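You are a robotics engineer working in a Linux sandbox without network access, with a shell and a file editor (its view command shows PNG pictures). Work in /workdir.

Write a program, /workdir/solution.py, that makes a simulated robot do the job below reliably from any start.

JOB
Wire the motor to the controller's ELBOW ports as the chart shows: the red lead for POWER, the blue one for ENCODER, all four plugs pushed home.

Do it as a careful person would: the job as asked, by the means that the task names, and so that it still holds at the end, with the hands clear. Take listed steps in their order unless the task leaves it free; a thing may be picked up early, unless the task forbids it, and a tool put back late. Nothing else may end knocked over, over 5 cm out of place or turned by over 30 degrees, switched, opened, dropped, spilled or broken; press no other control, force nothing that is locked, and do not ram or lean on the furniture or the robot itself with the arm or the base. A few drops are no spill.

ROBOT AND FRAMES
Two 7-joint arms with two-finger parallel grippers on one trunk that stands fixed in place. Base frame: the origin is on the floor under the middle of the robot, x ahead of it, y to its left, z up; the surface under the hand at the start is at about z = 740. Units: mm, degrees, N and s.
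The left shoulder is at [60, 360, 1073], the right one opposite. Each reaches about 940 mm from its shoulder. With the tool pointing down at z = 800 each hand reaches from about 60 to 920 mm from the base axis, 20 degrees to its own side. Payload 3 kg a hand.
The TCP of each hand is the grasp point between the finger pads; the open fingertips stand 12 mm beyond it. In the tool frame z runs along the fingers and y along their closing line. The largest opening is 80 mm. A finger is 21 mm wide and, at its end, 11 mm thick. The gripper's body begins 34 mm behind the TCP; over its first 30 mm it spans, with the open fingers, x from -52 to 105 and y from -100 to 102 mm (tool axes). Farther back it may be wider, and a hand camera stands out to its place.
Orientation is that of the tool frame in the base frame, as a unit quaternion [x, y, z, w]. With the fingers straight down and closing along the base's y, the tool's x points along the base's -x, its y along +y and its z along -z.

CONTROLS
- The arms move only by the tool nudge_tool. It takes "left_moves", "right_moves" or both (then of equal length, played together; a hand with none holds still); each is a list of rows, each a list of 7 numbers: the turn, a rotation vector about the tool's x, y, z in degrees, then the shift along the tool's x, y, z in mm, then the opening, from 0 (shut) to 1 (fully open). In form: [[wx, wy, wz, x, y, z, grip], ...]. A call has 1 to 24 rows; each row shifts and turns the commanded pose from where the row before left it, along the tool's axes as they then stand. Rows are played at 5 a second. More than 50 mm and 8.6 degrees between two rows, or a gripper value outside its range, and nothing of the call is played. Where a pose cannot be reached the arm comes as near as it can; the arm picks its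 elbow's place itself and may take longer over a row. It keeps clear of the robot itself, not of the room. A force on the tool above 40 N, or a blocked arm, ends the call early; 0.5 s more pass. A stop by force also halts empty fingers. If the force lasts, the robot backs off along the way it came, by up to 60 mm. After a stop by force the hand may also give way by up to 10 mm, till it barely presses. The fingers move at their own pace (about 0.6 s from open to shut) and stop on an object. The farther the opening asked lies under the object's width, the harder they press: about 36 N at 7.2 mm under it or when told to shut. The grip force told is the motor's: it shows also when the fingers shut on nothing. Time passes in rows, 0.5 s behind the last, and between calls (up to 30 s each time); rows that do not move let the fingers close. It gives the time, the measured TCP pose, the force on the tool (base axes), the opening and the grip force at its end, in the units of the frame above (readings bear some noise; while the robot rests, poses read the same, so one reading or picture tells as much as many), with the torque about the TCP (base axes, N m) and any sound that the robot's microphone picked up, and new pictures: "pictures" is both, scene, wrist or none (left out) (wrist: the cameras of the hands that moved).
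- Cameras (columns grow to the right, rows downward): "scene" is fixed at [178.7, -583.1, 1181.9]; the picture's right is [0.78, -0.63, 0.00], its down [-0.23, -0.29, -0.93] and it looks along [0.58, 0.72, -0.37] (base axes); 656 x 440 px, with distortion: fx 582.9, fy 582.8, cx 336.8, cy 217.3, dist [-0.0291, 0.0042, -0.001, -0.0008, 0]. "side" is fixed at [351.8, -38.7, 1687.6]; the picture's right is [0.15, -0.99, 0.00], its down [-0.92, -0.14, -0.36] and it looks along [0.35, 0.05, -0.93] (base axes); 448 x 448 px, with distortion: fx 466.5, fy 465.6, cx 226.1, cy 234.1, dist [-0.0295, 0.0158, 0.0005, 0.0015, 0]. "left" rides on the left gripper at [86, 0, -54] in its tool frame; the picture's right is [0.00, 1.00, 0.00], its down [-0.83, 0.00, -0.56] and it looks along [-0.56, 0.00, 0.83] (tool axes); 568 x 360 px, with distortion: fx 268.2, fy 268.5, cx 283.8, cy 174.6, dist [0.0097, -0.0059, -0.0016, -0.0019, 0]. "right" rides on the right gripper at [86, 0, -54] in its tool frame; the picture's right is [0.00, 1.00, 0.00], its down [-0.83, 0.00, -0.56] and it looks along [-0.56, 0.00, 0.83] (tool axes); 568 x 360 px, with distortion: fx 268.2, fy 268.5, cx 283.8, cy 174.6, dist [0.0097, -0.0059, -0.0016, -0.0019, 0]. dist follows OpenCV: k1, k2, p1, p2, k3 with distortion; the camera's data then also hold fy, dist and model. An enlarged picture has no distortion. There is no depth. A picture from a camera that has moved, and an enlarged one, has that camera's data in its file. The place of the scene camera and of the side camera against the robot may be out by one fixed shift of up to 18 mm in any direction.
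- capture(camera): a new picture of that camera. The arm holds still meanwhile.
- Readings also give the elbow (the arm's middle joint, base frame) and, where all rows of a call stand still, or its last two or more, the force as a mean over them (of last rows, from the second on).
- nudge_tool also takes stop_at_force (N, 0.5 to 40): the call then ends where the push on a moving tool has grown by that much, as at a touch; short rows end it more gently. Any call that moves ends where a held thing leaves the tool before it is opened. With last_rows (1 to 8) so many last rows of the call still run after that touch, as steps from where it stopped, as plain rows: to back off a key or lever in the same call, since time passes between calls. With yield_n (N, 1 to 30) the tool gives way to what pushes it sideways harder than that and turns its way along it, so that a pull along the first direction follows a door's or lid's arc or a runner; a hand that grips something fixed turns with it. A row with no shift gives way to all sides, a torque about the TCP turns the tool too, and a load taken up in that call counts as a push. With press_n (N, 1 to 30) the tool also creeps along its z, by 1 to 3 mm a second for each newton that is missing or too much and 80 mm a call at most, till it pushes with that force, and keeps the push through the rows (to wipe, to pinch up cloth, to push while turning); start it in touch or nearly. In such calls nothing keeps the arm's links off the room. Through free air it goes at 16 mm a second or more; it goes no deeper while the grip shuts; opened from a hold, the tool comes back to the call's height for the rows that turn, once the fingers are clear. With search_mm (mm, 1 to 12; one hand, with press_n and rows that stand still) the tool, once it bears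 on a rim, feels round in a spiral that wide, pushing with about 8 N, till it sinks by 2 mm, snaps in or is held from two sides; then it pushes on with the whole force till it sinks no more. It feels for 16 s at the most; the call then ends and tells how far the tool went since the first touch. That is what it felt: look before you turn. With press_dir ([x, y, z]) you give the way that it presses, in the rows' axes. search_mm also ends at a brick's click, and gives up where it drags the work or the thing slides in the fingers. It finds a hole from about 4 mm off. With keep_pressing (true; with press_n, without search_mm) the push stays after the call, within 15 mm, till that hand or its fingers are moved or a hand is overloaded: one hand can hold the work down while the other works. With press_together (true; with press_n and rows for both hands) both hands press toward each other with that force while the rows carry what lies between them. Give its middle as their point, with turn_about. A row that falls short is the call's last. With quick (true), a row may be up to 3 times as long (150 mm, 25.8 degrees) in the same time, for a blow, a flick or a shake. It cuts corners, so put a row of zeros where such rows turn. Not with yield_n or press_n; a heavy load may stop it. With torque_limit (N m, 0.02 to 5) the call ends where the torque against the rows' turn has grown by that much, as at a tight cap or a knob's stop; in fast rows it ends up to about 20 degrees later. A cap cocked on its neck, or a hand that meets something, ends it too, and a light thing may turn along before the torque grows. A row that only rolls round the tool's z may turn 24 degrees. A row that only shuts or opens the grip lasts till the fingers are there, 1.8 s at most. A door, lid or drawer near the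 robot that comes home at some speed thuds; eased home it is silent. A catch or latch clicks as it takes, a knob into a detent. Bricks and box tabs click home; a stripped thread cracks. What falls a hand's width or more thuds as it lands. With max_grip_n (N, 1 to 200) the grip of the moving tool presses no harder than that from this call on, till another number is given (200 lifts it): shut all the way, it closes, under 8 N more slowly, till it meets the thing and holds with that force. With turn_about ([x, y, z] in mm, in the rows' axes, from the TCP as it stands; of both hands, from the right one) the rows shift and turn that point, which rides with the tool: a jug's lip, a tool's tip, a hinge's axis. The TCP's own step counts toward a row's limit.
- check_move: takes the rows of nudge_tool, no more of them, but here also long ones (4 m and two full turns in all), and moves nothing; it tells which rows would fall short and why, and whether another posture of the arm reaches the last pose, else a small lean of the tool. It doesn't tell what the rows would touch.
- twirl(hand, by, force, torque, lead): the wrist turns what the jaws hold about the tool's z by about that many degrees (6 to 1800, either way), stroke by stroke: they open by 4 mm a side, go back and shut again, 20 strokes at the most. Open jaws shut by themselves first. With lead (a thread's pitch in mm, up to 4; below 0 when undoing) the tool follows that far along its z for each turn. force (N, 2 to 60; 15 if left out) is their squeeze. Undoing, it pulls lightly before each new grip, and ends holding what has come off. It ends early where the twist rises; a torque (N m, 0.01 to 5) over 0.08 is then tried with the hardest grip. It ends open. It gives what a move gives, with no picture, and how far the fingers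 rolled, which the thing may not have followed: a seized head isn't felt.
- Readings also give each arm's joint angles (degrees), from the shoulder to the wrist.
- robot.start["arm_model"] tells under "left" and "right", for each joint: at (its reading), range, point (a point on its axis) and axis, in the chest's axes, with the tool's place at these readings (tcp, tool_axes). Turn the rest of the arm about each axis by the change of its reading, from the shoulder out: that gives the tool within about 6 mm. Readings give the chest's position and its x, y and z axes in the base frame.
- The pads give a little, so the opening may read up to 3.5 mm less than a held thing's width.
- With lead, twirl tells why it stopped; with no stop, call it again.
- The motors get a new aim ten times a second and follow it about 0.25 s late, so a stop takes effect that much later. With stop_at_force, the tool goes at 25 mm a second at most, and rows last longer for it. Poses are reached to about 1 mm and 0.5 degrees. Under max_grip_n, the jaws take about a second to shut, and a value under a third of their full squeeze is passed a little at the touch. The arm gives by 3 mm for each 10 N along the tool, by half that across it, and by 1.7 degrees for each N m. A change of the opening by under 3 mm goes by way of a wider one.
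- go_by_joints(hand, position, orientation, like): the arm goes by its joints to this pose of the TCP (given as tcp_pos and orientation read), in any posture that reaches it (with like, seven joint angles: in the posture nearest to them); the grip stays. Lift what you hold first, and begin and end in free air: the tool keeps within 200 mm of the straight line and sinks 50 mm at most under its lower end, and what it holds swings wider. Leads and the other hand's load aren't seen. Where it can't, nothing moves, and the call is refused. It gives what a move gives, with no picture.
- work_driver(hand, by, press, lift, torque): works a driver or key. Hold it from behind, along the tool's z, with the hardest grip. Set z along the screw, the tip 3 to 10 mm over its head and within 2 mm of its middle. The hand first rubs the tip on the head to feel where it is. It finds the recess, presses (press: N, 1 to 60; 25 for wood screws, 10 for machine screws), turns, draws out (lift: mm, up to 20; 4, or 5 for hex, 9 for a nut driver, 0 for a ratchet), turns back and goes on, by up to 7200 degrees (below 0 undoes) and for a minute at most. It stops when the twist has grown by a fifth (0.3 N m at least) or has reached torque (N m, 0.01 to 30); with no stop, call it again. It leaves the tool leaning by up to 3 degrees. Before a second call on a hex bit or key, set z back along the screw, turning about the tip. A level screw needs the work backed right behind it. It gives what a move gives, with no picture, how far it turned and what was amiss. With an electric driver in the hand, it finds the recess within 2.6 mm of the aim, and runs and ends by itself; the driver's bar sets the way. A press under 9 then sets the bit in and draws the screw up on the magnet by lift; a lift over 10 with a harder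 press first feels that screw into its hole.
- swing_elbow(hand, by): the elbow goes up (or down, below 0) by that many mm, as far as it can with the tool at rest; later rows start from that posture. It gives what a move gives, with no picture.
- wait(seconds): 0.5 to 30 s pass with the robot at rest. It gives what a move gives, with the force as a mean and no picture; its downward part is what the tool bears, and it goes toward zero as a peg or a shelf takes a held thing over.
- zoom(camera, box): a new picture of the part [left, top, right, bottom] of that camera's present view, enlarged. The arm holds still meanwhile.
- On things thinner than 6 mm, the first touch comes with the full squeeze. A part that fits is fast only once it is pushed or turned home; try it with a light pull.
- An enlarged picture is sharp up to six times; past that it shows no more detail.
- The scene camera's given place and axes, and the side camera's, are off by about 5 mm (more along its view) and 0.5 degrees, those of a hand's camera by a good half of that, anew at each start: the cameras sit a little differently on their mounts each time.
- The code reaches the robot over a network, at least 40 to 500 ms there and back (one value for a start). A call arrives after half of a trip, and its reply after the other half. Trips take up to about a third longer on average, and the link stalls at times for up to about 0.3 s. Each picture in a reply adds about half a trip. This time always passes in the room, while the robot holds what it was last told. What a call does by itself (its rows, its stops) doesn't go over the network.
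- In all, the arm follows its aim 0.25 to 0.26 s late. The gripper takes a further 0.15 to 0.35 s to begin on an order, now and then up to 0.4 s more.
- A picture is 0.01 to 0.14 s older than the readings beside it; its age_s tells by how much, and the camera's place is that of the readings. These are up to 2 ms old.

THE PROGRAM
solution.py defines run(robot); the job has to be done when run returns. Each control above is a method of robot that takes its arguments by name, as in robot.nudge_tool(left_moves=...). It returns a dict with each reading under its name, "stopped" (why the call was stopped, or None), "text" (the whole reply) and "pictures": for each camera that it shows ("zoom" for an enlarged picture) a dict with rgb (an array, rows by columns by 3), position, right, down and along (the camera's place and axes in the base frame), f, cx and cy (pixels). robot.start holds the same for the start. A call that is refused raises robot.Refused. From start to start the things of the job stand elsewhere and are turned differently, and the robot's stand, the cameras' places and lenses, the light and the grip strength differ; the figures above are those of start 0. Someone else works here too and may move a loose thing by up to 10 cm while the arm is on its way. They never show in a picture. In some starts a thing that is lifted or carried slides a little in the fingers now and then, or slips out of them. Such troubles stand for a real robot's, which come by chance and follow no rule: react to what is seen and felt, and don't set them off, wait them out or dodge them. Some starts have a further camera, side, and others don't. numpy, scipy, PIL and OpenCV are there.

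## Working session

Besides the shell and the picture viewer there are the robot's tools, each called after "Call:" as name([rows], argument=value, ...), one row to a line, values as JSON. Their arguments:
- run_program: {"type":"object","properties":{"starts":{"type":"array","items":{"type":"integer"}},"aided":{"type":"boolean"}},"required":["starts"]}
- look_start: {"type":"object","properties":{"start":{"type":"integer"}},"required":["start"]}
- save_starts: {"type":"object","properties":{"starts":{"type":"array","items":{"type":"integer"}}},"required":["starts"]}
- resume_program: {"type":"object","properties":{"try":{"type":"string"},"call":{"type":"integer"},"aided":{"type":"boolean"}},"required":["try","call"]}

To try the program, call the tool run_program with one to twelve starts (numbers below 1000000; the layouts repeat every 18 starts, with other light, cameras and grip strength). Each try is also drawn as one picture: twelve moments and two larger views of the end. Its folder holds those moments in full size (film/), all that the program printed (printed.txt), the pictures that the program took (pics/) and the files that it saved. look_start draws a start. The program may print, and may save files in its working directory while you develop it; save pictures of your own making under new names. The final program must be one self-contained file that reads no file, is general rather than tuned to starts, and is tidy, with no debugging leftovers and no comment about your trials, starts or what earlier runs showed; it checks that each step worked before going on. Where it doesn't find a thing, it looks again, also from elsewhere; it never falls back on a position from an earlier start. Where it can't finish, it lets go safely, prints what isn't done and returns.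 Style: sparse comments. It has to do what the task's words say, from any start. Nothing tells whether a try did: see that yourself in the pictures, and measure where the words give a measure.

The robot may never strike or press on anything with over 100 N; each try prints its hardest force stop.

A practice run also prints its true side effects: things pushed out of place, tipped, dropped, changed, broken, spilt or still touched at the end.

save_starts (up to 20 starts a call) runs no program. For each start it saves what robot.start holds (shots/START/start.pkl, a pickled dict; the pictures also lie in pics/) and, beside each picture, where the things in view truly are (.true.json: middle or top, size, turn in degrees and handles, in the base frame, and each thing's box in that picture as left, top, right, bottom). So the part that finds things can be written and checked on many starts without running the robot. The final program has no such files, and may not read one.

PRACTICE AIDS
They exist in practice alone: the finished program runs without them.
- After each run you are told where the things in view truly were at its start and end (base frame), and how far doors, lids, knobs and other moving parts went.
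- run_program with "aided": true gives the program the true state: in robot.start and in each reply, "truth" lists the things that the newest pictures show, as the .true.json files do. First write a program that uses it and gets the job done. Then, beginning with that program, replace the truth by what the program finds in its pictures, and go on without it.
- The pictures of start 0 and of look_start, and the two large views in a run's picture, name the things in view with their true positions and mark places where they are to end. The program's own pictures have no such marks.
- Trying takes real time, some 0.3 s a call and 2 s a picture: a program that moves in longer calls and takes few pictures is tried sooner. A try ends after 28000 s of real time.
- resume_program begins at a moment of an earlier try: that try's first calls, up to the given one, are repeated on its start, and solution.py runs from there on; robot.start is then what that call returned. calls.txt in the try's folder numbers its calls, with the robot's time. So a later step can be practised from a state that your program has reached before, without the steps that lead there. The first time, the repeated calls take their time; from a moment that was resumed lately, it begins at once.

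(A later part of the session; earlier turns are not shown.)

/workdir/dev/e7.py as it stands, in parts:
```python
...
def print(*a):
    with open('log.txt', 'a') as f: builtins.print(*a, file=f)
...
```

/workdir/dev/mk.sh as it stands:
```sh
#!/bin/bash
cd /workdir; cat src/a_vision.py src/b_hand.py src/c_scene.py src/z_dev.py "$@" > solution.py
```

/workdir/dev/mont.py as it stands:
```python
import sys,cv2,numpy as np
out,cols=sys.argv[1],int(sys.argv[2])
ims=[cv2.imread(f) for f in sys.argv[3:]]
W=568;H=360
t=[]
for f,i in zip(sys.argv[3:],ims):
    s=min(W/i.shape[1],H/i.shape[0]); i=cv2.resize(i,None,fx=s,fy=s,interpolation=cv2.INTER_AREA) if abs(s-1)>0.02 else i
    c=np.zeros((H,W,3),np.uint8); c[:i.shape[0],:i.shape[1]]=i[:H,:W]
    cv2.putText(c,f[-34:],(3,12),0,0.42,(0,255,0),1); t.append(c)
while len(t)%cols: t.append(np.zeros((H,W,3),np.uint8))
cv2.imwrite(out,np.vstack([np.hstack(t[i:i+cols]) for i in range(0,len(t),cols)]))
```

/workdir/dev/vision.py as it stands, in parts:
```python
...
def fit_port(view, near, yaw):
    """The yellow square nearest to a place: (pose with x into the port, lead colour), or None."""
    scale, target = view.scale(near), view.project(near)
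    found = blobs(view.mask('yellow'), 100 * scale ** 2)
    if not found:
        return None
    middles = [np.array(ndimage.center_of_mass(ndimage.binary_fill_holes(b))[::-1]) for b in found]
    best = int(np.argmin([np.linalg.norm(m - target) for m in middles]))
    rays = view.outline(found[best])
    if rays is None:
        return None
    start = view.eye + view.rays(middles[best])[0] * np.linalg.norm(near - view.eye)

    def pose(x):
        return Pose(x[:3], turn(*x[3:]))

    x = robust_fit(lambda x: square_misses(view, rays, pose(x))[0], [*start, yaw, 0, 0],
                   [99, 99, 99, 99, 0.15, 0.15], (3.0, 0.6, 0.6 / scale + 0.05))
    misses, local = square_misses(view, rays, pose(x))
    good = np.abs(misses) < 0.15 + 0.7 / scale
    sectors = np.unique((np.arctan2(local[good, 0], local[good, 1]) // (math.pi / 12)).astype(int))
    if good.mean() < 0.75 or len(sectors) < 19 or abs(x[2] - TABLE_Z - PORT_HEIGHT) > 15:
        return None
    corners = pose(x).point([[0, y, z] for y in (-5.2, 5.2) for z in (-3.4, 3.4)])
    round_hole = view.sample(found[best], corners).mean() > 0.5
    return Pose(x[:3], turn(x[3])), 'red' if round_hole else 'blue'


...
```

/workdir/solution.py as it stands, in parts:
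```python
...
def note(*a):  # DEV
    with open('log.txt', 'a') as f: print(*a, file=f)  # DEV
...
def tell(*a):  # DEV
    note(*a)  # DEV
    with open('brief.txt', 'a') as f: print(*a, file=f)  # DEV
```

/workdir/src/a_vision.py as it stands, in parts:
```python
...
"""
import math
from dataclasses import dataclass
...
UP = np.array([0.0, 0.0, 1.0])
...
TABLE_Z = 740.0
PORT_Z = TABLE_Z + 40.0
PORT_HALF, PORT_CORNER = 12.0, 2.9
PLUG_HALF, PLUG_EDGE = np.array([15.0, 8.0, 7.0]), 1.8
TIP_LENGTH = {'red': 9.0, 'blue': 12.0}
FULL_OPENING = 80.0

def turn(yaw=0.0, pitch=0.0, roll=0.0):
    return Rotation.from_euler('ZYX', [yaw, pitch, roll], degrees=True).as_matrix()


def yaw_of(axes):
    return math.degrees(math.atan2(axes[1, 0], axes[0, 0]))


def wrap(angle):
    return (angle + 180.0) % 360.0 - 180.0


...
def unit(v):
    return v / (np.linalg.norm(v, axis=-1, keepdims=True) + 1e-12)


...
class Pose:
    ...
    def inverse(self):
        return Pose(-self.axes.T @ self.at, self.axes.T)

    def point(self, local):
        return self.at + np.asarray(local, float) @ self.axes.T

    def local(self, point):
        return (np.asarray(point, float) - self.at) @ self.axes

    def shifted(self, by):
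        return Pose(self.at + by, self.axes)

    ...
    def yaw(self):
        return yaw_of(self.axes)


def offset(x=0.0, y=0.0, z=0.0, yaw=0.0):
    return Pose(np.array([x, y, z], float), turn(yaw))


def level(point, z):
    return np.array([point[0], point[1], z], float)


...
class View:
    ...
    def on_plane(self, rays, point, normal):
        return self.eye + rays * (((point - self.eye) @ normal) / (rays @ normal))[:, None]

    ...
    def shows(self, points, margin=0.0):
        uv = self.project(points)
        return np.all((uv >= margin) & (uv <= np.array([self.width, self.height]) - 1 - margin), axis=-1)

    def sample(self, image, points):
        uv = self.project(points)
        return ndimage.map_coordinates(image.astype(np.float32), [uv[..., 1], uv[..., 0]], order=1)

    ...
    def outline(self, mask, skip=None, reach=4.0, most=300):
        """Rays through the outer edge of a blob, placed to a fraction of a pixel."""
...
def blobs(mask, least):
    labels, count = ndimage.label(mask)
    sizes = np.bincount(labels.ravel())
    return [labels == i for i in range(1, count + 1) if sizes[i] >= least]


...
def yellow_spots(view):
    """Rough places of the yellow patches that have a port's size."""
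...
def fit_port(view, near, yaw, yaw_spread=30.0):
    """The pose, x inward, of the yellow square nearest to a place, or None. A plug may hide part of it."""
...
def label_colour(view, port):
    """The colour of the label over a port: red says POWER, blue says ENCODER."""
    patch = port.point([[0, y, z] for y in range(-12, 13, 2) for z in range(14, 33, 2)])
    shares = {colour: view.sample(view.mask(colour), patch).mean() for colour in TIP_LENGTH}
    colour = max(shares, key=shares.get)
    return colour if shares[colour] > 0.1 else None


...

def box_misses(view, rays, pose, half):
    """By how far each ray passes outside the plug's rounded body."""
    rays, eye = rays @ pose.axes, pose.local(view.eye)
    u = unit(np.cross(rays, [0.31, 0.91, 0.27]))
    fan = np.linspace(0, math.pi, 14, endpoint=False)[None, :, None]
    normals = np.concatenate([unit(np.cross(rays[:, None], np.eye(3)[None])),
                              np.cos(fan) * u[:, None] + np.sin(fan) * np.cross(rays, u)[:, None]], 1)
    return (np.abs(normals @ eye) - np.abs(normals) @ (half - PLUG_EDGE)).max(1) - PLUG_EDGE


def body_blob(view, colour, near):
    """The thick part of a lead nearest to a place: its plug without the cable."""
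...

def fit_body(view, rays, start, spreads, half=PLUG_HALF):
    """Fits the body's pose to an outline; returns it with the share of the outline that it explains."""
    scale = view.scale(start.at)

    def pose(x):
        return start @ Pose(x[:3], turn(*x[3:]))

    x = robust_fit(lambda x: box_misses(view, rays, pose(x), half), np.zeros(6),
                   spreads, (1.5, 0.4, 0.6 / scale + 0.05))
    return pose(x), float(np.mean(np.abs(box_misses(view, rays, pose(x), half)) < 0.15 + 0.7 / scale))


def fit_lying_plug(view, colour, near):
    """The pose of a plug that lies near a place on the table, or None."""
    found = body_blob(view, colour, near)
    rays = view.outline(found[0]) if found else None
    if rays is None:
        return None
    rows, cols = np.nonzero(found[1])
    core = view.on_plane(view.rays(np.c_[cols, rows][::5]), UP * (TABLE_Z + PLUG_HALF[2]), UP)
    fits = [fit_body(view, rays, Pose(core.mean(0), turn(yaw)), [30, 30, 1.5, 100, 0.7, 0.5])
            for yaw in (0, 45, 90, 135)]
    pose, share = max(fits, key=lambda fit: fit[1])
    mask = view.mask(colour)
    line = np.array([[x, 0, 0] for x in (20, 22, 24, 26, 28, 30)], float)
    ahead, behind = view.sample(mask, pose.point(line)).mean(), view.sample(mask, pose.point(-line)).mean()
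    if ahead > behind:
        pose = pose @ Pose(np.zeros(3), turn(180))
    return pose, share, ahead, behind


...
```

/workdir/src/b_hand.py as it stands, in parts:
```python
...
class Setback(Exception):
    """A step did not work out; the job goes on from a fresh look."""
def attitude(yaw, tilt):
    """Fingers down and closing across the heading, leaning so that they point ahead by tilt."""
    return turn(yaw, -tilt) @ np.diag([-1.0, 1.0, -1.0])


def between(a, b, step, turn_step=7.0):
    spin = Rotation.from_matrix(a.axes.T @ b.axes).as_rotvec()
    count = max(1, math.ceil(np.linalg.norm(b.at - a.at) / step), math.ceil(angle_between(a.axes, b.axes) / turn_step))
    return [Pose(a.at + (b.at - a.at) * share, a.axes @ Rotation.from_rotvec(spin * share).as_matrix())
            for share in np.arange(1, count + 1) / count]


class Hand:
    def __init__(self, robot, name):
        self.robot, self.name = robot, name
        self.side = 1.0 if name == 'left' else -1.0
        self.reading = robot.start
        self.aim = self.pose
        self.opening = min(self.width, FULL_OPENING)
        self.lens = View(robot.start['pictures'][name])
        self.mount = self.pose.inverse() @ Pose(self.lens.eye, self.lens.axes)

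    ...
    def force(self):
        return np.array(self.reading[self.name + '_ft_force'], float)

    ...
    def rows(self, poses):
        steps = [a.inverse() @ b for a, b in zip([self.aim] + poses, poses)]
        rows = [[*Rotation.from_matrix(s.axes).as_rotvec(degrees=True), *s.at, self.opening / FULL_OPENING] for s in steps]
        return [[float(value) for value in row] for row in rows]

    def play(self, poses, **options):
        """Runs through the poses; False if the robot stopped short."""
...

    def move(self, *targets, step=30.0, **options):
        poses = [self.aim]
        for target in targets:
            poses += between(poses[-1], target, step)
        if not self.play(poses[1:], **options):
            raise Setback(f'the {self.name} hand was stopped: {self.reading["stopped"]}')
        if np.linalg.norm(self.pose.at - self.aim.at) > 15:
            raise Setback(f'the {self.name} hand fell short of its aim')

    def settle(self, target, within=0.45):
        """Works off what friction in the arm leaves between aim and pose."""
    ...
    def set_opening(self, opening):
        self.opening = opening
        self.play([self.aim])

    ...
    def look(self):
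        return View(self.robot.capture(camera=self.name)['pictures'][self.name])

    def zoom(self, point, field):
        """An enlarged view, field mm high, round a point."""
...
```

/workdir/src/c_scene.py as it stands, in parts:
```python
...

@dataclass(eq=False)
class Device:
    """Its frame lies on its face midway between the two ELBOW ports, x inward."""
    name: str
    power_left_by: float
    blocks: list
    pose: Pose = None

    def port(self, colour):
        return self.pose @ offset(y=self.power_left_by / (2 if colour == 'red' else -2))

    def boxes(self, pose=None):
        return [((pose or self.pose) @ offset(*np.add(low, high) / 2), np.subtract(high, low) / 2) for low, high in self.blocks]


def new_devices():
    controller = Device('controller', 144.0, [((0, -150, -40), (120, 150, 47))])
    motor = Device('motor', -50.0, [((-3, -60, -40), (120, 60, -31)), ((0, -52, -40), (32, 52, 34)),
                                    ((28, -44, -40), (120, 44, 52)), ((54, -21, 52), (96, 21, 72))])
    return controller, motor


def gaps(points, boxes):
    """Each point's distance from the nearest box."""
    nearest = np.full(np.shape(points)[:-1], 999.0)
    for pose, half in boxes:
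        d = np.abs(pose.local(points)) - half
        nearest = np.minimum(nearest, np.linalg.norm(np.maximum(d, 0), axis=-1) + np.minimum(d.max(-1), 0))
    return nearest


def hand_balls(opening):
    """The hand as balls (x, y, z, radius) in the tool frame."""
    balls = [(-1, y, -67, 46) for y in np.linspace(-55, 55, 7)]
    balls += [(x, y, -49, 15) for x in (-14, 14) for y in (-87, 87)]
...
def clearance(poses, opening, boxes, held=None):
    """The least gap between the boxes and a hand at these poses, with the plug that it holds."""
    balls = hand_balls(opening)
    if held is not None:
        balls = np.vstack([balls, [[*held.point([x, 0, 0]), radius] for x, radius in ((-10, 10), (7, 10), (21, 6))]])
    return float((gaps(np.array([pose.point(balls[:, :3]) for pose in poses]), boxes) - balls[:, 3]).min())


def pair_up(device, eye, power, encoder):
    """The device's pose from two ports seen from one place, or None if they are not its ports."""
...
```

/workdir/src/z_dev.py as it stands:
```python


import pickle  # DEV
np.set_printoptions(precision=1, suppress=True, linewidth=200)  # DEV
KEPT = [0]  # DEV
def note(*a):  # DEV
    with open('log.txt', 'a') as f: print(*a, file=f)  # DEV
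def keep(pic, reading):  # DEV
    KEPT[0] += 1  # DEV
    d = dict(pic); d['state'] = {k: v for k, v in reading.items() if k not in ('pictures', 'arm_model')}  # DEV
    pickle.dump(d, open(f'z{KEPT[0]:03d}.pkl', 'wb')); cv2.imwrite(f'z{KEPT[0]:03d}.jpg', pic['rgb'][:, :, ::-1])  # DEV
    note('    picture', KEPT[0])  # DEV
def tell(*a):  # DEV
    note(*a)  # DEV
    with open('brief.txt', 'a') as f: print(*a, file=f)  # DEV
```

```bash
cd /workdir && python3 - <<'EOF'
s=open('src/a_vision.py').read()
a=s.index('def fit_lying_plug')
s=s[:a]+'''def plug_spots(view, colour):
    """Rough places on the table where a lead's colour shows in a patch thicker than its cable."""
    cell = 1.5
    table = np.stack(np.meshgrid(np.arange(380, 1050, cell), np.arange(-540, 540, cell), LYING_Z, indexing='ij'), -1)[:, :, 0]
    thickness = cell * ndimage.distance_transform_edt(view.sample(view.mask(colour), table) > 0.5)
    return [table[core].mean(0) for core in blobs(thickness > 6, 8) if core.sum() * cell ** 2 < 1500]


def fit_lying_plug(view, colour, near):
    """The pose of the plug that lies nearest to a place, or None."""
    found = body_blob(view, colour, near)
    rays = view.outline(found[0]) if found else None
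    if rays is None:
        return None
    core = view.on_plane(view.rays(np.argwhere(found[1])[::5, ::-1]), UP * LYING_Z, UP)
    fits = [fit_body(view, rays, Pose(core.mean(0), turn(yaw)), [30, 30, 1.5, 100, 0.7, 0.5]) for yaw in (0, 45, 90, 135)]
    pose, share = max(fits, key=lambda fit: fit[1])
    mask = view.mask(colour)
    fan = np.array([[x, y, 0] for x in range(18, 36) for y in range(-8, 9)], float)
    ahead, behind = view.sample(mask, pose.point(fan)).mean(), view.sample(mask, pose.point(-fan)).mean()
    note('    lying', colour, pose.at, round(pose.yaw), round(share, 2), round(ahead, 2), round(behind, 2))  # DEV
    if share < 0.5 or abs(pose.at[2] - LYING_Z) > 12 or max(ahead, behind) < 0.1:
        return None
    return pose @ offset(yaw=180 if ahead > behind else 0)


def fit_held_plug(view, colour, expected):
    """The pose of the plug between the fingers, or None."""
    found = body_blob(view, colour, expected.at)
    rays = view.outline(found[0]) if found else None
    if rays is None:
        return None
    fits = [fit_body(view, rays, expected @ Pose(np.zeros(3), turn(0, pitch)), [10, 10, 10, 0.15, 30, 0.15])
            for pitch in (0, -12, 12)]
    pose, share = max(fits, key=lambda fit: fit[1])
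    note('    held share', round(share, 2))  # DEV
    return pose if share > 0.5 else None


def shows_plug(view, colour, port):
    return view.sample(view.mask(colour), port.point([[x, y, 3] for x in range(-30, -16) for y in (-4, 0, 4)])).mean() > 0.5


def seat_gap(view, colour, port):
    """How far the body of the plug in a port stands off the device's face, or None."""
    home = port @ offset(-PLUG_HALF[0])
    found = body_blob(view, colour, home.at)
    rays = view.outline(found[0]) if found else None
    if rays is None:
        return None
    fits = [fit_body(view, rays, home @ offset(-out), [10, 0.5, 0.1, 2, 0.5, 0.5]) for out in (0, 5)]
    pose, share = max(fits, key=lambda fit: fit[1])
    note('    seat', home.local(pose.at), round(share, 2))  # DEV
    return -home.local(pose.at)[0] if share > 0.45 else None
'''
s=s.replace("PLUG_HALF, PLUG_EDGE = np.array([15.0, 8.0, 7.0]), 1.8\n","PLUG_HALF, PLUG_EDGE = np.array([15.0, 8.0, 7.0]), 1.8\nLYING_Z = TABLE_Z + PLUG_HALF[2]\n")
s=s.replace("def box_misses(view, rays, pose, half):","def box_misses(view, rays, pose):").replace("(half - PLUG_EDGE)","(PLUG_HALF - PLUG_EDGE)")
s=s.replace("def fit_body(view, rays, start, spreads, half=PLUG_HALF):","def fit_body(view, rays, start, spreads):").replace("pose(x), half)","pose(x))")
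s=s.replace("""        return yaw_of(self.axes)

""","""        return math.degrees(math.atan2(self.axes[1, 0], self.axes[0, 0]))

    @property
    def pitch(self):
        return -math.degrees(math.asin(np.clip(self.axes[2, 0], -1, 1)))

""",1)
s=s.replace("""def yaw_of(axes):
    return math.degrees(math.atan2(axes[1, 0], axes[0, 0]))


""","")
open('src/a_vision.py','w').write(s)

s=open('src/b_hand.py').read()
s=s.replace("""        self.lens = View(""","""        self.shoulder = np.add(robot.start['arm_model'][name]['point'][0], robot.start['chest position'])
        self.lens = View(""")
s=s.replace("""    def move(self, *targets""","""    def reaches(self, poses):
        return 'every row is in reach' in self.robot.check_move(**{self.name + '_moves': self.rows(poses)})['text']

    def move(self, *targets""")
s=s.replace("""        if np.linalg.norm(self.pose.at - self.aim.at) > 15:
            raise Setback(f'the {self.name} hand fell short of its aim')
""","")
open('src/b_hand.py','w').write(s)

s=open('src/c_scene.py').read()
a=s.index('@dataclass(eq=False)'); b=s.index('def gaps')
s=s[:a]+'''@dataclass(eq=False)
class Device:
    """Its frame lies on its face midway between the two ELBOW ports, x inward; blocks bound its shape."""
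    name: str
    power_left_by: float
    blocks: list
    pose: Pose = None

    def boxes(self, by=0.0):
        return [(self.pose @ offset(y=by) @ offset(*np.add(low, high) / 2), np.subtract(high, low) / 2)
                for low, high in self.blocks]


@dataclass(eq=False)
class Port:
    device: Device
    colour: str
    taken: bool = False
    home: bool = False

    @property
    def pose(self):
        return self.device.pose @ offset(y=self.device.power_left_by / (2 if self.colour == 'red' else -2))

    def __str__(self):
        return f"the {self.device.name}'s {'POWER' if self.colour == 'red' else 'ENCODER'} port"


CONTROLLER_BLOCKS = [((0, -150, -40), (120, 150, 47))]
MOTOR_BLOCKS = [((-3, -60, -40), (120, 60, -31)), ((0, -52, -40), (32, 52, 34)),
                ((26, -44, -40), (116, 44, 50)), ((48, -22, 50), (92, 22, 72))]


'''+s[b:]
open('src/c_scene.py','w').write(s)
EOF
cat > src/d_job.py <<'EOF'


# ---------------------------------------------------------------- the job

TILT = 22.0
GRIP_BACK, GRIP_ABOVE = 8.0, 9.2  # the TCP's place behind and above a plug's middle
GRIP_OPENING, HELD_OPENING = 32.0, 16.0
STAND_OFF = 22.0
HOME_GAP = 0.8
TRAVEL_Z = TABLE_Z + 95.0
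LOOKOUTS = [(530, 160, 930, 0, 20), (470, 240, 1000, -12, 15), (590, 140, 910, 8, 24), (520, 330, 960, -25, 12)]


def grip_pose(plug, twist=0.0):
    yaw = plug.yaw + twist
    return Pose(Pose(plug.at, turn(yaw)).point([-GRIP_BACK, 0, GRIP_ABOVE]), attitude(yaw, TILT))


def plug_at(port, colour, depth):
    """A plug's pose when its tip is that deep in a port."""
    return port @ offset(depth - TIP_LENGTH[colour] - PLUG_HALF[0])


def way_in(port):
    return [grip_pose(plug_at(port.pose, port.colour, depth)) for depth in (-STAND_OFF, -10, 0, TIP_LENGTH[port.colour])]


class Job:
    def __init__(self, robot):
        self.hands = [Hand(robot, 'left'), Hand(robot, 'right')]
        self.controller = Device('controller', 144.0, CONTROLLER_BLOCKS)
        self.motor = Device('motor', -50.0, MOTOR_BLOCKS)
        self.devices = [self.controller, self.motor]
        self.ports = [Port(device, colour) for colour in ('blue', 'red') for device in self.devices]
        self.loose = {}
        self.slid = 0.0
        self.carrying = None

    # getting about

    def obstacles(self, apart_from=None):
        boxes = [box for device in self.devices if device.pose for box in device.boxes()]
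        return boxes + [(port.pose @ offset(-22), np.array([22.0, 8.0, 7.0])) for port in self.ports
                        if port.taken and port.device.pose and port is not apart_from]

    def travel(self, hand, target, held=None):
        """Up, across and down, as low as the devices allow."""
        for height in (TRAVEL_Z, TRAVEL_Z + 45, TRAVEL_Z + 90):
            a, b = (Pose(level(pose.at, max(pose.at[2], height)), pose.axes) for pose in (hand.aim, target))
            if clearance([a] + between(a, b, 12), max(hand.opening, HELD_OPENING), self.obstacles(), held) > 8:
                break
        hand.move(a, b, target, step=18 if held else 35)

    def park(self, hand):
        place = Pose(np.array([450, 400 * hand.side, 1000]), attitude(0, 10))
        if np.linalg.norm(hand.aim.at - place.at) > 5:
            self.travel(hand, place)

    def hand_for(self, poses):
        """The nearer hand that reaches all the poses, or None."""
        hands = sorted(self.hands, key=lambda hand: max(np.linalg.norm(pose.at - hand.shoulder) for pose in poses))
        return next((hand for hand in hands if hand.reaches(poses)), None)

    def work_with(self, hand):
        if hand is None:
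            raise Setback('the work is out of reach')
        for other in self.hands:
            if other is not hand:
                self.park(other)
        return hand

    # looking

    def survey(self):
        """Finds both devices, which ports are taken, and every loose plug."""
        self.loose = {colour: [] for colour in TIP_LENGTH}
        missing = list(self.devices)
        for x, y, z, yaw, tilt in LOOKOUTS:
            for hand in sorted(self.hands, key=lambda hand: hand.side * hand.aim.at[1]):
                hand.opening = FULL_OPENING
                self.travel(hand, Pose(np.array([x, y * hand.side, z]), attitude(yaw * hand.side, tilt)))
            views = {hand: hand.look() for hand in self.hands}
            self.find_devices(views, missing)
            if not missing:
                self.find_plugs(views)
                if all(len(self.loose[colour]) >= len(self.empty_ports(colour)) for colour in TIP_LENGTH):
                    return
        raise Setback(f'the {missing[0].name if missing else "loose plug"} was not found')

    def empty_ports(self, colour):
        return [port for port in self.ports if port.colour == colour and not port.taken]

    def find_devices(self, views, missing):
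        known = [port.pose.at for port in self.ports if port.device.pose]
        spots = []
        for hand, view in views.items():
            found = yellow_spots(view)
            found += [at for at in known if view.shows(at, 10) and all(np.linalg.norm(at - spot) > 25 for spot in found)]
            spots += [(np.linalg.norm(spot - view.eye), hand, spot) for spot in found]
        seen = {hand: {colour: [] for colour in TIP_LENGTH} for hand in views}
        for _, hand, spot in sorted(spots, key=lambda entry: entry[0]):
            if not missing:
                return
            done = [port.pose.at for port in self.ports if port.device not in missing]
            if any(np.linalg.norm(spot - at) < 60 for at in done):
                continue
            view = hand.zoom(spot, 80)
            pose = fit_port(view, spot, 0)
            colour = pose and label_colour(view, pose)
            note('    port', hand.name, spot, pose and pose.at, pose and round(pose.yaw, 1), colour)  # DEV
            if not colour:
                continue
            seen[hand][colour].append((pose.at, shows_plug(view, colour, pose)))
            for device, power, encoder in itertools.product(list(missing), seen[hand]['red'], seen[hand]['blue']):
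                pose = pair_up(device, view.eye, power[0], encoder[0])
                if pose and device in missing:
                    device.pose = pose
                    missing.remove(device)
                    for port in self.ports:
                        if port.device is device:
                            port.taken = (power if port.colour == 'red' else encoder)[1]
                            port.home = port.home and port.taken
                    tell(device.name, pose.point([60, 0, 0]), round(pose.yaw, 1), power[1], encoder[1])  # DEV

    def find_plugs(self, views):
        boxes = self.obstacles()
        for colour, plugs in self.loose.items():
            spots = [(np.linalg.norm(spot - view.eye), hand, spot) for hand, view in views.items()
                     for spot in plug_spots(view, colour) if gaps(np.linspace(spot, view.eye, 80), boxes).min() > 3]
            for _, hand, spot in sorted(spots, key=lambda entry: entry[0]):
                if len(plugs) >= len(self.empty_ports(colour)) or any(np.linalg.norm(spot - plug.at) < 22 for plug in plugs):
                    continue
                plug = fit_lying_plug(hand.zoom(spot, 90), colour, spot)
                if plug and all(np.linalg.norm(plug.at - other.at) > 13 for other in plugs):
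                    plugs.append(plug)
                    tell(' ', colour, plug.at, round(plug.yaw))  # DEV

    def inspect(self, port):
        """Looks steeply down at a plug in its port; notes whether it is home."""
        port.home = False
        for along, aside in ((20, 0), (5, 30), (5, -30)):
            place = Pose(port.pose.point([along, aside, 110]), attitude(port.pose.yaw, TILT))
            hand = self.work_with(self.hand_for([place]))
            self.travel(hand, place)
            view = hand.zoom(port.pose.point([-14, 0, 0]), 75)
            seen = fit_port(view, port.pose.at, port.pose.yaw, 0.3)
            gap = seen and seat_gap(view, port.colour, seen)
            if gap is not None:
                tell('gap', port, round(gap, 2), seen.at - port.pose.at)  # DEV
                port.home = gap < HOME_GAP
                return gap
        raise Setback(f'no plug shows in {port}')

    # making room

    def room_wanted(self, ports):
        """How far the controller has to slide along its face for the hand to get at these ports."""
        def room(by):
            return min(clearance(way_in(port), GRIP_OPENING, self.controller.boxes(by)) if port.device is self.motor else
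                       clearance([pose.shifted(by * left) for pose in way_in(port)], GRIP_OPENING, self.motor.boxes())
                       for port in ports)

        left = self.controller.pose.axes[:, 1]
        away = np.sign((self.controller.pose.at - self.motor.pose.at) @ left)
        tell('room', round(room(0), 1))  # DEV
        if room(0) > 7:
            return 0.0
        return away * next((by for by in range(8, 130, 2) if room(away * by) > 13), 130)

    def slide_controller(self, by):
        """Pushes on the controller's end with shut fingers."""
        frame, way = self.controller.pose, np.sign(by) * self.controller.pose.axes[:, 1]
        starts = [Pose(frame.point([depth, -np.sign(by) * 171, 43]), attitude(frame.yaw, TILT)) for depth in (56, 42, 28, 14)]
        start = max(starts, key=lambda pose: min(clearance([pose], 0, self.motor.boxes()), 6))
        hand = self.work_with(self.hand_for([start.shifted(30 * UP), start, start.shifted((abs(by) + 20) * way)]))
        hand.set_opening(0)
        self.travel(hand, start.shifted(30 * UP))
        hand.move(start, step=5, stop_at_force=8)
        if hand.play(between(start, start.shifted(30 * way), 3), stop_at_force=5):
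            raise Setback('the controller is not where it was seen')
        touch, gone = hand.pose.at, 0.0
        tell('touch', (touch - start.at) @ way)  # DEV
        try:
            for _ in range(4):
                if gone < abs(by) - 2:
                    hand.move(hand.aim.shifted((abs(by) - gone) * way), step=4)
                    gone = (hand.pose.at - touch) @ way
                    tell('slid', round(gone, 1), 'of', by, hand.force)  # DEV
        finally:
            self.slid += np.sign(by) * max(0.0, (hand.pose.at - touch) @ way)
        hand.move(hand.pose.shifted(-6 * way), hand.pose.shifted(40 * UP - 6 * way), step=10)

    # plugging in

    def plan_grip(self, plug):
        """A grip on a lying plug that is clear of the devices; the shutting fingers take up any twist."""
        plug = Pose(level(plug.at, LYING_Z), turn(plug.yaw))
        for twist in (0, 10, -10, 20, -20, 28, -28):
            grip = grip_pose(plug, twist)
            if clearance([grip.shifted(up * UP) for up in (0, 20, 40, 60)], GRIP_OPENING + abs(twist) / 2, self.obstacles()) > 7:
                return grip, GRIP_OPENING + abs(twist) / 2
        return None

    def sight_plug(self, hand, colour, near):
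        plug = fit_lying_plug(hand.zoom(near, 90), colour, near)
        if plug is None or np.linalg.norm(plug.at - near) > 30:
            raise Setback(f'the {colour} plug is no longer where it was seen')
        return plug

    def sight_held(self, hand, colour, held):
        """The plug's pose in the tool frame, as the hand's camera sees it."""
        plug = hand.width > 10 and fit_held_plug(hand.zoom((hand.pose @ held).at, 45), colour, hand.pose @ held)
        if not plug:
            raise Setback(f'the {colour} plug does not sit right in the fingers')
        seen = hand.pose.inverse() @ plug
        q = Pose(np.zeros(3), attitude(0, TILT)) @ seen; tell('  held', q.at, round(q.pitch, 1), round(q.yaw, 1), hand.width, hand.reading[hand.name + '_gripper_force'], hand.force)  # DEV
        return seen

    def pick(self, hand, colour, plug):
        """Grips a lying plug; returns its pose in the tool frame and the camera's error in seeing it."""
        plan = self.plan_grip(plug)
        for height in (75, 22):
            hand.opening = plan[1]
            if height > 50:
                self.travel(hand, plan[0].shifted(height * UP))
            else:
                hand.move(plan[0].shifted(height * UP), step=12, stop_at_force=10)
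            plug = self.sight_plug(hand, colour, plug.at)
            plan = self.plan_grip(plug)
            if plan is None:
                raise Setback(f'the {colour} plug lies too near a device')
            if height > 50:
                hand.move(plan[0].shifted(height * UP))
        grip = plan[0]
        hand.move(grip.shifted(10 * UP), step=6)
        hand.settle(grip.shifted(10 * UP), 1.0)
        hand.move(hand.aim.shifted(-9 * UP), step=3, stop_at_force=6)
        hand.settle(grip, 0.7)
        hand.set_opening(0)
        self.carrying = hand
        lying = hand.pose.inverse() @ Pose(level(plug.at, LYING_Z), turn(grip.yaw + 180))
        lying.at[1] = 0.0
        if not 12.5 < hand.width < 17.5:
            raise Setback(f'the fingers did not shut on the {colour} plug')
        seen = self.sight_held(hand, colour, lying)
        tell('  lying', attitude(0, TILT) @ lying.at)  # DEV
        return lying, seen

    def sight_port(self, hand, port, held):
        """Measures the port from just above the way in, past the plug's cable."""
        for aside, up in ((20, 45), (-20, 45), (40, 55), (-40, 55)):
            place = (plug_at(port.pose, port.colour, -STAND_OFF) @ offset(y=aside * hand.side, z=up)) @ held.inverse()
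            self.travel(hand, place, held)
            seen = fit_port(hand.zoom(port.pose.at, 50), port.pose.at, port.pose.yaw, 3)
            if seen:
                tell('  port', port.pose.local(seen.at), round(wrap(seen.yaw - port.pose.yaw), 1), aside)  # DEV
                if np.linalg.norm(seen.at - port.pose.at) > 16 or abs(wrap(seen.yaw - port.pose.yaw)) > 5:
                    break
                return Pose(seen.at, port.pose.axes)
        raise Setback(f'{port} is no longer where it was seen')

    def push_in(self, hand, home, length):
        """Feeds the plug in along the port's axis; False if its tip bears on the rim."""
        ahead = unit(-home.axes[:, 0] * [1, 1, 0])
        trace = []  # DEV
        for _ in range(30):
            miss = hand.pose.at - home.at
            depth, push = length + miss @ ahead, -hand.force @ ahead
            trace.append(f'{depth:.1f}/{push:.0f}' + (f'({miss @ np.cross(UP, ahead):.1f},{miss[2]:.1f}|{hand.force @ np.cross(UP, ahead):.0f},{hand.force[2]:.0f})' if len(trace) % 3 == 0 else ''))  # DEV
            if push > (13 if depth < 2.5 else 22) or depth > length + 2.5:
                break
            steer = 0.4 * (miss - (miss @ ahead) * ahead) if depth < 0 else 0
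            hand.move(hand.aim.shifted(1.2 * ahead - steer))
        tell('  push', *trace)  # DEV
        return depth >= 2.5

    def ease_off(self, hand, pull):
        """Draws back till the tool pulls with that force; False if nothing holds it."""
        ahead, start = unit(-hand.aim.axes[:, 0] * [1, 1, 0]), hand.pose.at
        for _ in range(16):
            short = pull - hand.force @ ahead
            if abs(short) < 1.5:
                return True
            if (start - hand.pose.at) @ ahead > 4:
                break
            hand.move(hand.aim.shifted(-np.clip(short / 4, -2, 2) * ahead))
        return False

    def connect(self, hand, plug, port):
        colour, length = port.colour, TIP_LENGTH[port.colour]
        lying, first = self.pick(hand, colour, plug)
        bias = first.at - lying.at
        held = lying
        for attempt in range(4):
            target = self.sight_port(hand, port, held)
            target = Pose(level(target.at - hand.pose.axes @ bias, PORT_Z), target.axes)
            hand.move(plug_at(target, colour, -STAND_OFF) @ held.inverse(), step=8, stop_at_force=10)
            seen = self.sight_held(hand, colour, held)
            held = Pose(seen.at - bias, lying.axes)
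            home = plug_at(target, colour, length) @ held.inverse()
            near = plug_at(target, colour, -4) @ held.inverse()
            hand.move(near, step=5, stop_at_force=10)
            hand.settle(near)
            if self.push_in(hand, home, length) and self.ease_off(hand, 4):
                self.ease_off(hand, 0)
                hand.set_opening(GRIP_OPENING)
                self.carrying = None
                port.taken = True
                hand.move(hand.aim.shifted(45 * UP), step=10)
                self.inspect(port)
                return
            hand.move(plug_at(target, colour, -STAND_OFF) @ held.inverse(), step=5)
        raise Setback(f'the plug did not go into {port}')

    def connect_next(self):
        for colour in ('blue', 'red'):
            ports, plugs = self.empty_ports(colour), self.loose[colour]
            pairs = min((list(zip(order, ports)) for order in itertools.permutations(plugs, len(ports))),
                        key=lambda pairs: sum(np.sum((plug.at - port.pose.at) ** 2) for plug, port in pairs))
            for plug, port in sorted(pairs, key=lambda pair: gaps(pair[0].at, self.obstacles())):
                plan = self.plan_grip(plug)
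                hand = plan and self.hand_for([plan[0].shifted(75 * UP), plan[0], way_in(port)[-1].shifted(45 * UP), way_in(port)[-1]])
                if hand:
                    tell('CONNECT', port, hand.name)  # DEV
                    return self.connect(self.work_with(hand), plug, port)
        raise Setback('no plug can be gripped')

    def advance(self):
        """Takes the next step; True once nothing is left to do."""
        self.survey()
        waiting = [port for port in self.ports if not port.taken]
        if waiting:
            by = self.room_wanted(waiting)
            self.slide_controller(by) if by else self.connect_next()
            return False
        if abs(self.slid) > 25:
            self.slide_controller(-self.slid + 8 * np.sign(self.slid))
            return False
        return True


def run(robot):
    job = Job(robot)
    try:
        for _ in range(9):
            if job.advance():
                break
    except Setback as setback:
        tell('SETBACK', setback)  # DEV
        print(setback)
    for hand in job.hands:
        job.park(hand)
EOF
sed -i 's/^import math$/import itertools\nimport math/' src/a_vision.py; dev/mk.sh src/d_job.py; python3 -m pyflakes solution.py 2>&1 | head
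```

```text
python3.13: No module named pyflakes
```

Call:
run_program(starts=[1,9,3])

```text
start 1: the program ran to its end; ended at 26 s after 20 calls; force stops 0; side effects: none; picture: runs/013_start1/film.png
truly, at the start (base frame, mm): red lead middle [585.0, -48.0, 743.0]; red plug middle [647.0, 182.0, 747.0], turned -77.0 degrees; red plug middle [740.0, -228.0, 747.0], turned -77.0 degrees; blue lead middle [593.0, -7.0, 743.0]; blue plug middle [642.0, 113.0, 747.0], turned -77.0 degrees; blue plug middle [690.0, -91.0, 747.0], turned -77.0 degrees; elbow motor middle [845.0, -111.0, 796.0], turned -89.0 degrees; black arm controller middle [833.0, 160.0, 783.0], turned -89.0 degrees
truly, at the end (base frame, mm): red lead middle [585.0, -48.0, 743.0]; red plug middle [647.0, 182.0, 747.0], turned -77.0 degrees; red plug middle [740.0, -228.0, 747.0], turned -77.0 degrees; blue lead middle [593.0, -7.0, 743.0]; blue plug middle [642.0, 113.0, 747.0], turned -77.0 degrees; blue plug middle [690.0, -91.0, 747.0], turned -77.0 degrees
the blue plug lies too near a device

start 9: the program ran to its end; ended at 63 s after 45 calls; force stops 0; side effects: none; picture: runs/013_start9/film.png
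truly, at the start (base frame, mm): red lead middle [586.0, 38.0, 743.0]; red plug middle [717.0, 236.0, 747.0], turned -95.0 degrees; red plug middle [679.0, -182.0, 747.0], turned -95.0 degrees; blue lead middle [605.0, 103.0, 743.0]; blue plug middle [712.0, 173.0, 747.0], turned -113.0 degrees; blue plug middle [636.0, -23.0, 747.0], turned -111.0 degrees; elbow motor middle [851.0, -182.0, 796.0], turned -103.0 degrees
truly, at the end (base frame, mm): red lead middle [586.0, 38.0, 743.0]; red plug middle [717.0, 236.0, 747.0], turned -95.0 degrees; red plug middle [679.0, -182.0, 747.0], turned -95.0 degrees; blue lead middle [605.0, 103.0, 743.0]; blue plug middle [712.0, 173.0, 747.0], turned -113.0 degrees; blue plug middle [636.0, -23.0, 747.0], turned -111.0 degrees
the blue plug lies too near a device

start 3: the program ran to its end; ended at 29 s after 19 calls; force stops 0; side effects: none; picture: runs/013_start3/film.png
truly, at the start (base frame, mm): red lead middle [564.0, -2.0, 743.0]; red plug middle [660.0, 215.0, 747.0], turned -86.0 degrees; red plug middle [690.0, -204.0, 747.0], turned -86.0 degrees; blue lead middle [620.0, -50.0, 743.0]; blue plug middle [657.0, 74.0, 747.0], turned -71.0 degrees; blue plug middle [726.0, -124.0, 747.0], turned -71.0 degrees; black arm controller middle [805.0, 143.0, 783.0], turned -89.0 degrees
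truly, at the end (base frame, mm): red lead middle [564.0, -2.0, 743.0]; red plug middle [660.0, 215.0, 747.0], turned -86.0 degrees; red plug middle [690.0, -204.0, 747.0], turned -86.0 degrees; blue lead middle [620.0, -50.0, 743.0]; blue plug middle [657.0, 74.0, 747.0], turned -71.0 degrees; blue plug middle [726.0, -124.0, 747.0], turned -71.0 degrees
the left hand was stopped: stopped in row 6 (left hand): the force on the tool changed by as much as was asked; the commanded pose now lies on the row's line, as far along as the tool got
```

```bash
cd /workdir && tail -32 runs/013_start1/log.txt | cut -c1-130;  cat runs/013_start9/brief.txt; grep lying runs/013_start9/log.txt | tail -3; tail -12 runs/013_start3/log.txt | cut -c1-130; python3 dev/mont.py v/m.png 3 $(ls runs/013_start1/z*.jpg | tail -3) $(ls runs/013_start9/z*.jpg | tail -3)
```

```text
    picture 2
    port right [ 774.7 -138.9  780. ] [ 780.8 -137.8  777.3] 1.4 red
    picture 3
    port left [772.6  87.1 780. ] [777.5  86.7 777.1] 0.8 blue
controller [835.7 161.7 780. ] 1.3 False False
    picture 4
    port right [774.4 -89.7 780. ] [780.  -88.2 777.4] 2.0 blue
motor [ 840.4 -112.1  780. ] 0.9 False False
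    picture 5
    lying red [655.7 183.9 740.2] 12 0.8 0.22 0.43
  red [655.7 183.9 740.2] 12
    picture 6
    lying red [ 741.2 -228.7  741.9] 12 0.82 0.3 0.48
  red [ 741.2 -228.7  741.9] 12
    picture 7
    lying blue [648.5 113.7 740. ] 13 0.81 0.17 0.41
  blue [648.5 113.7 740. ] 13
    picture 8
    lying blue [693.2 -90.5 739.4] 14 0.82 0.28 0.43
  blue [693.2 -90.5 739.4] 14
room 18.8
CONNECT the motor's ENCODER port right
    13.6 left [ 450.  400. 1000.] [-0.2  0.4 -0.6] [ 0.2  0.2 -0.3] 80.0 
    16.6 right [685.5 -92.4 831.2] [-0.3 -1.5  0.7] [-0.3 -0.4  0. ] 31.8 
    picture 9
    lying blue [690.8 -91.5 741.8] 14 0.81 0.21 0.38
    18.4 right [683.  -93.4 831.2] [-0.4 -0.1  0.9] [ 0.3  0.6 -0.3] 31.8 
    21.1 right [683.  -93.4 778.2] [-0.6 -0.7  0.2] [ 0.4 -0.9  0.3] 31.8 
    picture 10
    lying blue [692.  -91.5 742.9] 14 0.79 0.67 0.51
SETBACK the blue plug lies too near a device
    25.7 right [ 450. -400. 1000.] [-2.5 -0.9 -1.3] [-0.1  0.9  0. ] 31.8 
motor [ 855.5 -182.1  780. ] -13.9 False False
controller [826.3  67.6 780. ] 0.2 False False
  red [ 689.4 -181.5  744.2] -5
  red [724.9 237.9 745.7] -4
  blue [640.7 -20.9 747.6] -19
  blue [719.1 174.2 745.8] -22
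room -21.3
touch -1.445893939506104
slid 57.7 of 68.0 [ -1.1 -17.   -1.6]
slid 69.0 of 68.0 [ -2.4 -16.   -0.6]
controller [831.  134.5 780. ] -3.0 False False
motor [ 855.4 -182.   780. ] -13.8 False False
  red [ 689.5 -181.7  744.1] -5
  red [724.7 237.7 746.1] -4
  blue [640.7 -21.  747.5] -20
  blue [719.2 174.1 746.2] -22
room 16.4
CONNECT the controller's ENCODER port left
SETBACK the blue plug lies too near a device
    lying blue [719.2 174.1 746.2] -22 0.8 0.26 0.48
    lying blue [717.4 171.5 744.8] -22 0.8 0.24 0.39
    lying blue [717.7 171.6 746.2] -22 0.77 0.75 0.52
    lying blue [659.4  72.4 746.5] 19 0.78 0.16 0.46
  blue [659.4  72.4 746.5] 19
    picture 9
    lying blue [ 727.8 -125.5  742.5] 19 0.82 0.32 0.48
  blue [ 727.8 -125.5  742.5] 19
room -21.3
    17.0 right [ 450. -400. 1000.] [0.4 0.9 0.5] [ 0.5  0.5 -0.4] 80.3 
    18.8 left [530. 160. 930.] [-0.8  0.1 -1.1] [ 0.3 -0.2 -0.6] 0.0 
    22.1 left [803.8 -27.4 853. ] [0.7 1.  0. ] [-0.7  0.1 -0.1] 0.0 
    24.3 left [803.8 -27.4 823. ] [-0.9  0.3  4.6] [0.3 0.9 1.3] 0.0 stopped in row 6 (left hand): the force on the tool changed b
SETBACK the left hand was stopped: stopped in row 6 (left hand): the force on the tool changed by as much as was asked; the comman
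    29.1 left [ 450.  400. 1000.] [-2.3  0.2 -1.4] [ 0.3 -0.6 -0.1] 0.0 
```

View /workdir/v/m.png

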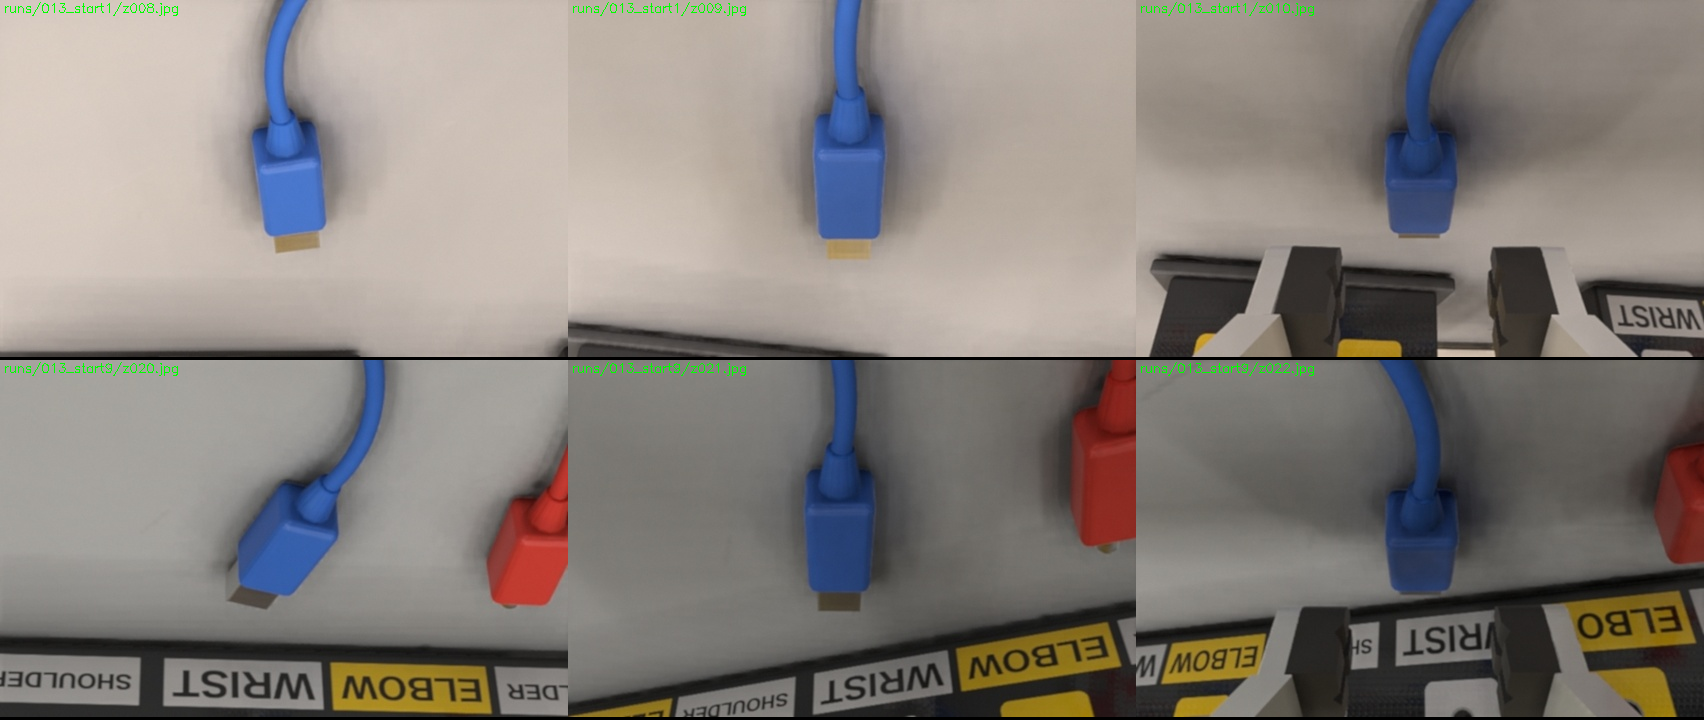

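```bash
cd /workdir && cp solution.py /tmp/sol.py && cat > /tmp/t.py <<'EOF'
import sys; sys.path.insert(0,'/tmp')
from sol import *
np.set_printoptions(precision=2)
M=Pose(np.array([86,0,-54.]),np.array([[0,1,0],[-.83,0,-.56],[-.56,0,.83]]).T)
def cov(views):
    cams=[Pose(np.array(v[:3],float),attitude(*v[3:]))@M for v in views]
    def res(x):
        o=[]
        for c in cams:
            m=c.local(np.zeros(3)); r=np.linalg.norm(m); d=(c@Pose(x[:3],turn(*x[3:6]))).local(x[6:])-m; u=m/r
            o+=[*((d-(d@u)*u)/0.2), d@u/(0.004*r)]
        return np.array(o+list(x/[4,4,4,.4,.4,.4,30,30,.3]))
    J=np.stack([(res(d)-res(d*0))/1e-4 for d in np.eye(9)*1e-4],1); C=np.linalg.inv(J.T@J)
    c=Pose(np.zeros(3),attitude(0,22))@M; out=[]
    for P in ([8,0,-9],[50,20,-54],[220,0,-150]):
        m=c.local(P); G=np.stack([((c@Pose(d[:3],turn(*d[3:6]))).point(m)-P)/1e-4 for d in np.eye(9)*1e-4],1)
        out.append(np.sqrt(np.diag(G@C@G.T)))
    print(len(views),*out,np.sqrt(np.diag(C))[3:6])
a,b,c,d,e,f=(-210,0,150,0,20),(-40,0,65,0,22),(-50,0,70,40,22),(-50,0,70,-40,22),(-60,70,90,0,5),(-60,-70,90,0,38)
cov([a,b,c,d,e,f]); cov([a,c,d,e,f]); cov([a,c,d,b]); cov([c,d,e,f]);cov([a,(-40,30,70,35,10),(-50,-30,70,-35,34),(-50,-70,70,0,22),(-50,70,70,0,22)])
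cov([a,(-40,30,70,35,10),(-50,-30,70,-35,34),(-50,-70,70,10,22)])
EOF
./py /tmp/t.py
```

```text
6 [2694.56    0.41  670.  ] [3742.7     0.38 1793.05] [7985.21    0.44 4188.88] [0.11 0.07 0.07]
5 [2705.27    0.42  672.66] [3757.57    0.38 1800.17] [8016.93    0.45 4205.52] [0.11 0.08 0.07]
4 [2984.14    0.69  742.03] [4144.92    0.58 1985.81] [8843.42    0.57 4639.09] [0.31 0.09 0.07]
4 [4246.84    0.46 1055.92] [5898.64    0.39 2826.03] [12584.67     0.8   6602.49] [0.12 0.2  0.28]
5 [3031.47    0.5   753.72] [4210.68    0.47 2017.21] [8983.75    0.52 4712.65] [0.1  0.07 0.07]
4 [3295.09    0.61  819.25] [4576.84    0.56 2192.64] [9764.97    0.58 5122.49] [0.16 0.08 0.07]
```

```bash
cd /workdir && sed -i 's/np.array(\[\[0,1,0\],\[-.83,0,-.56\],\[-.56,0,.83\]\]).T/unit(np.array([[0,1,0],[-.83,0,-.56],[-.56,0,.83]])).T/' /tmp/t.py && ./py /tmp/t.py
```

```text
6 [0.25 0.41 0.32] [0.24 0.38 0.32] [0.26 0.44 0.35] [0.11 0.07 0.07]
5 [0.26 0.42 0.33] [0.25 0.38 0.33] [0.27 0.45 0.36] [0.11 0.08 0.07]
4 [0.3  0.69 0.38] [0.3  0.58 0.38] [0.32 0.57 0.39] [0.31 0.09 0.07]
4 [0.4  0.46 0.38] [0.28 0.39 0.33] [0.44 0.8  0.89] [0.12 0.2  0.28]
5 [0.26 0.51 0.35] [0.25 0.47 0.34] [0.27 0.52 0.37] [0.1  0.07 0.07]
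4 [0.27 0.61 0.38] [0.26 0.56 0.36] [0.28 0.58 0.38] [0.16 0.08 0.07]
```

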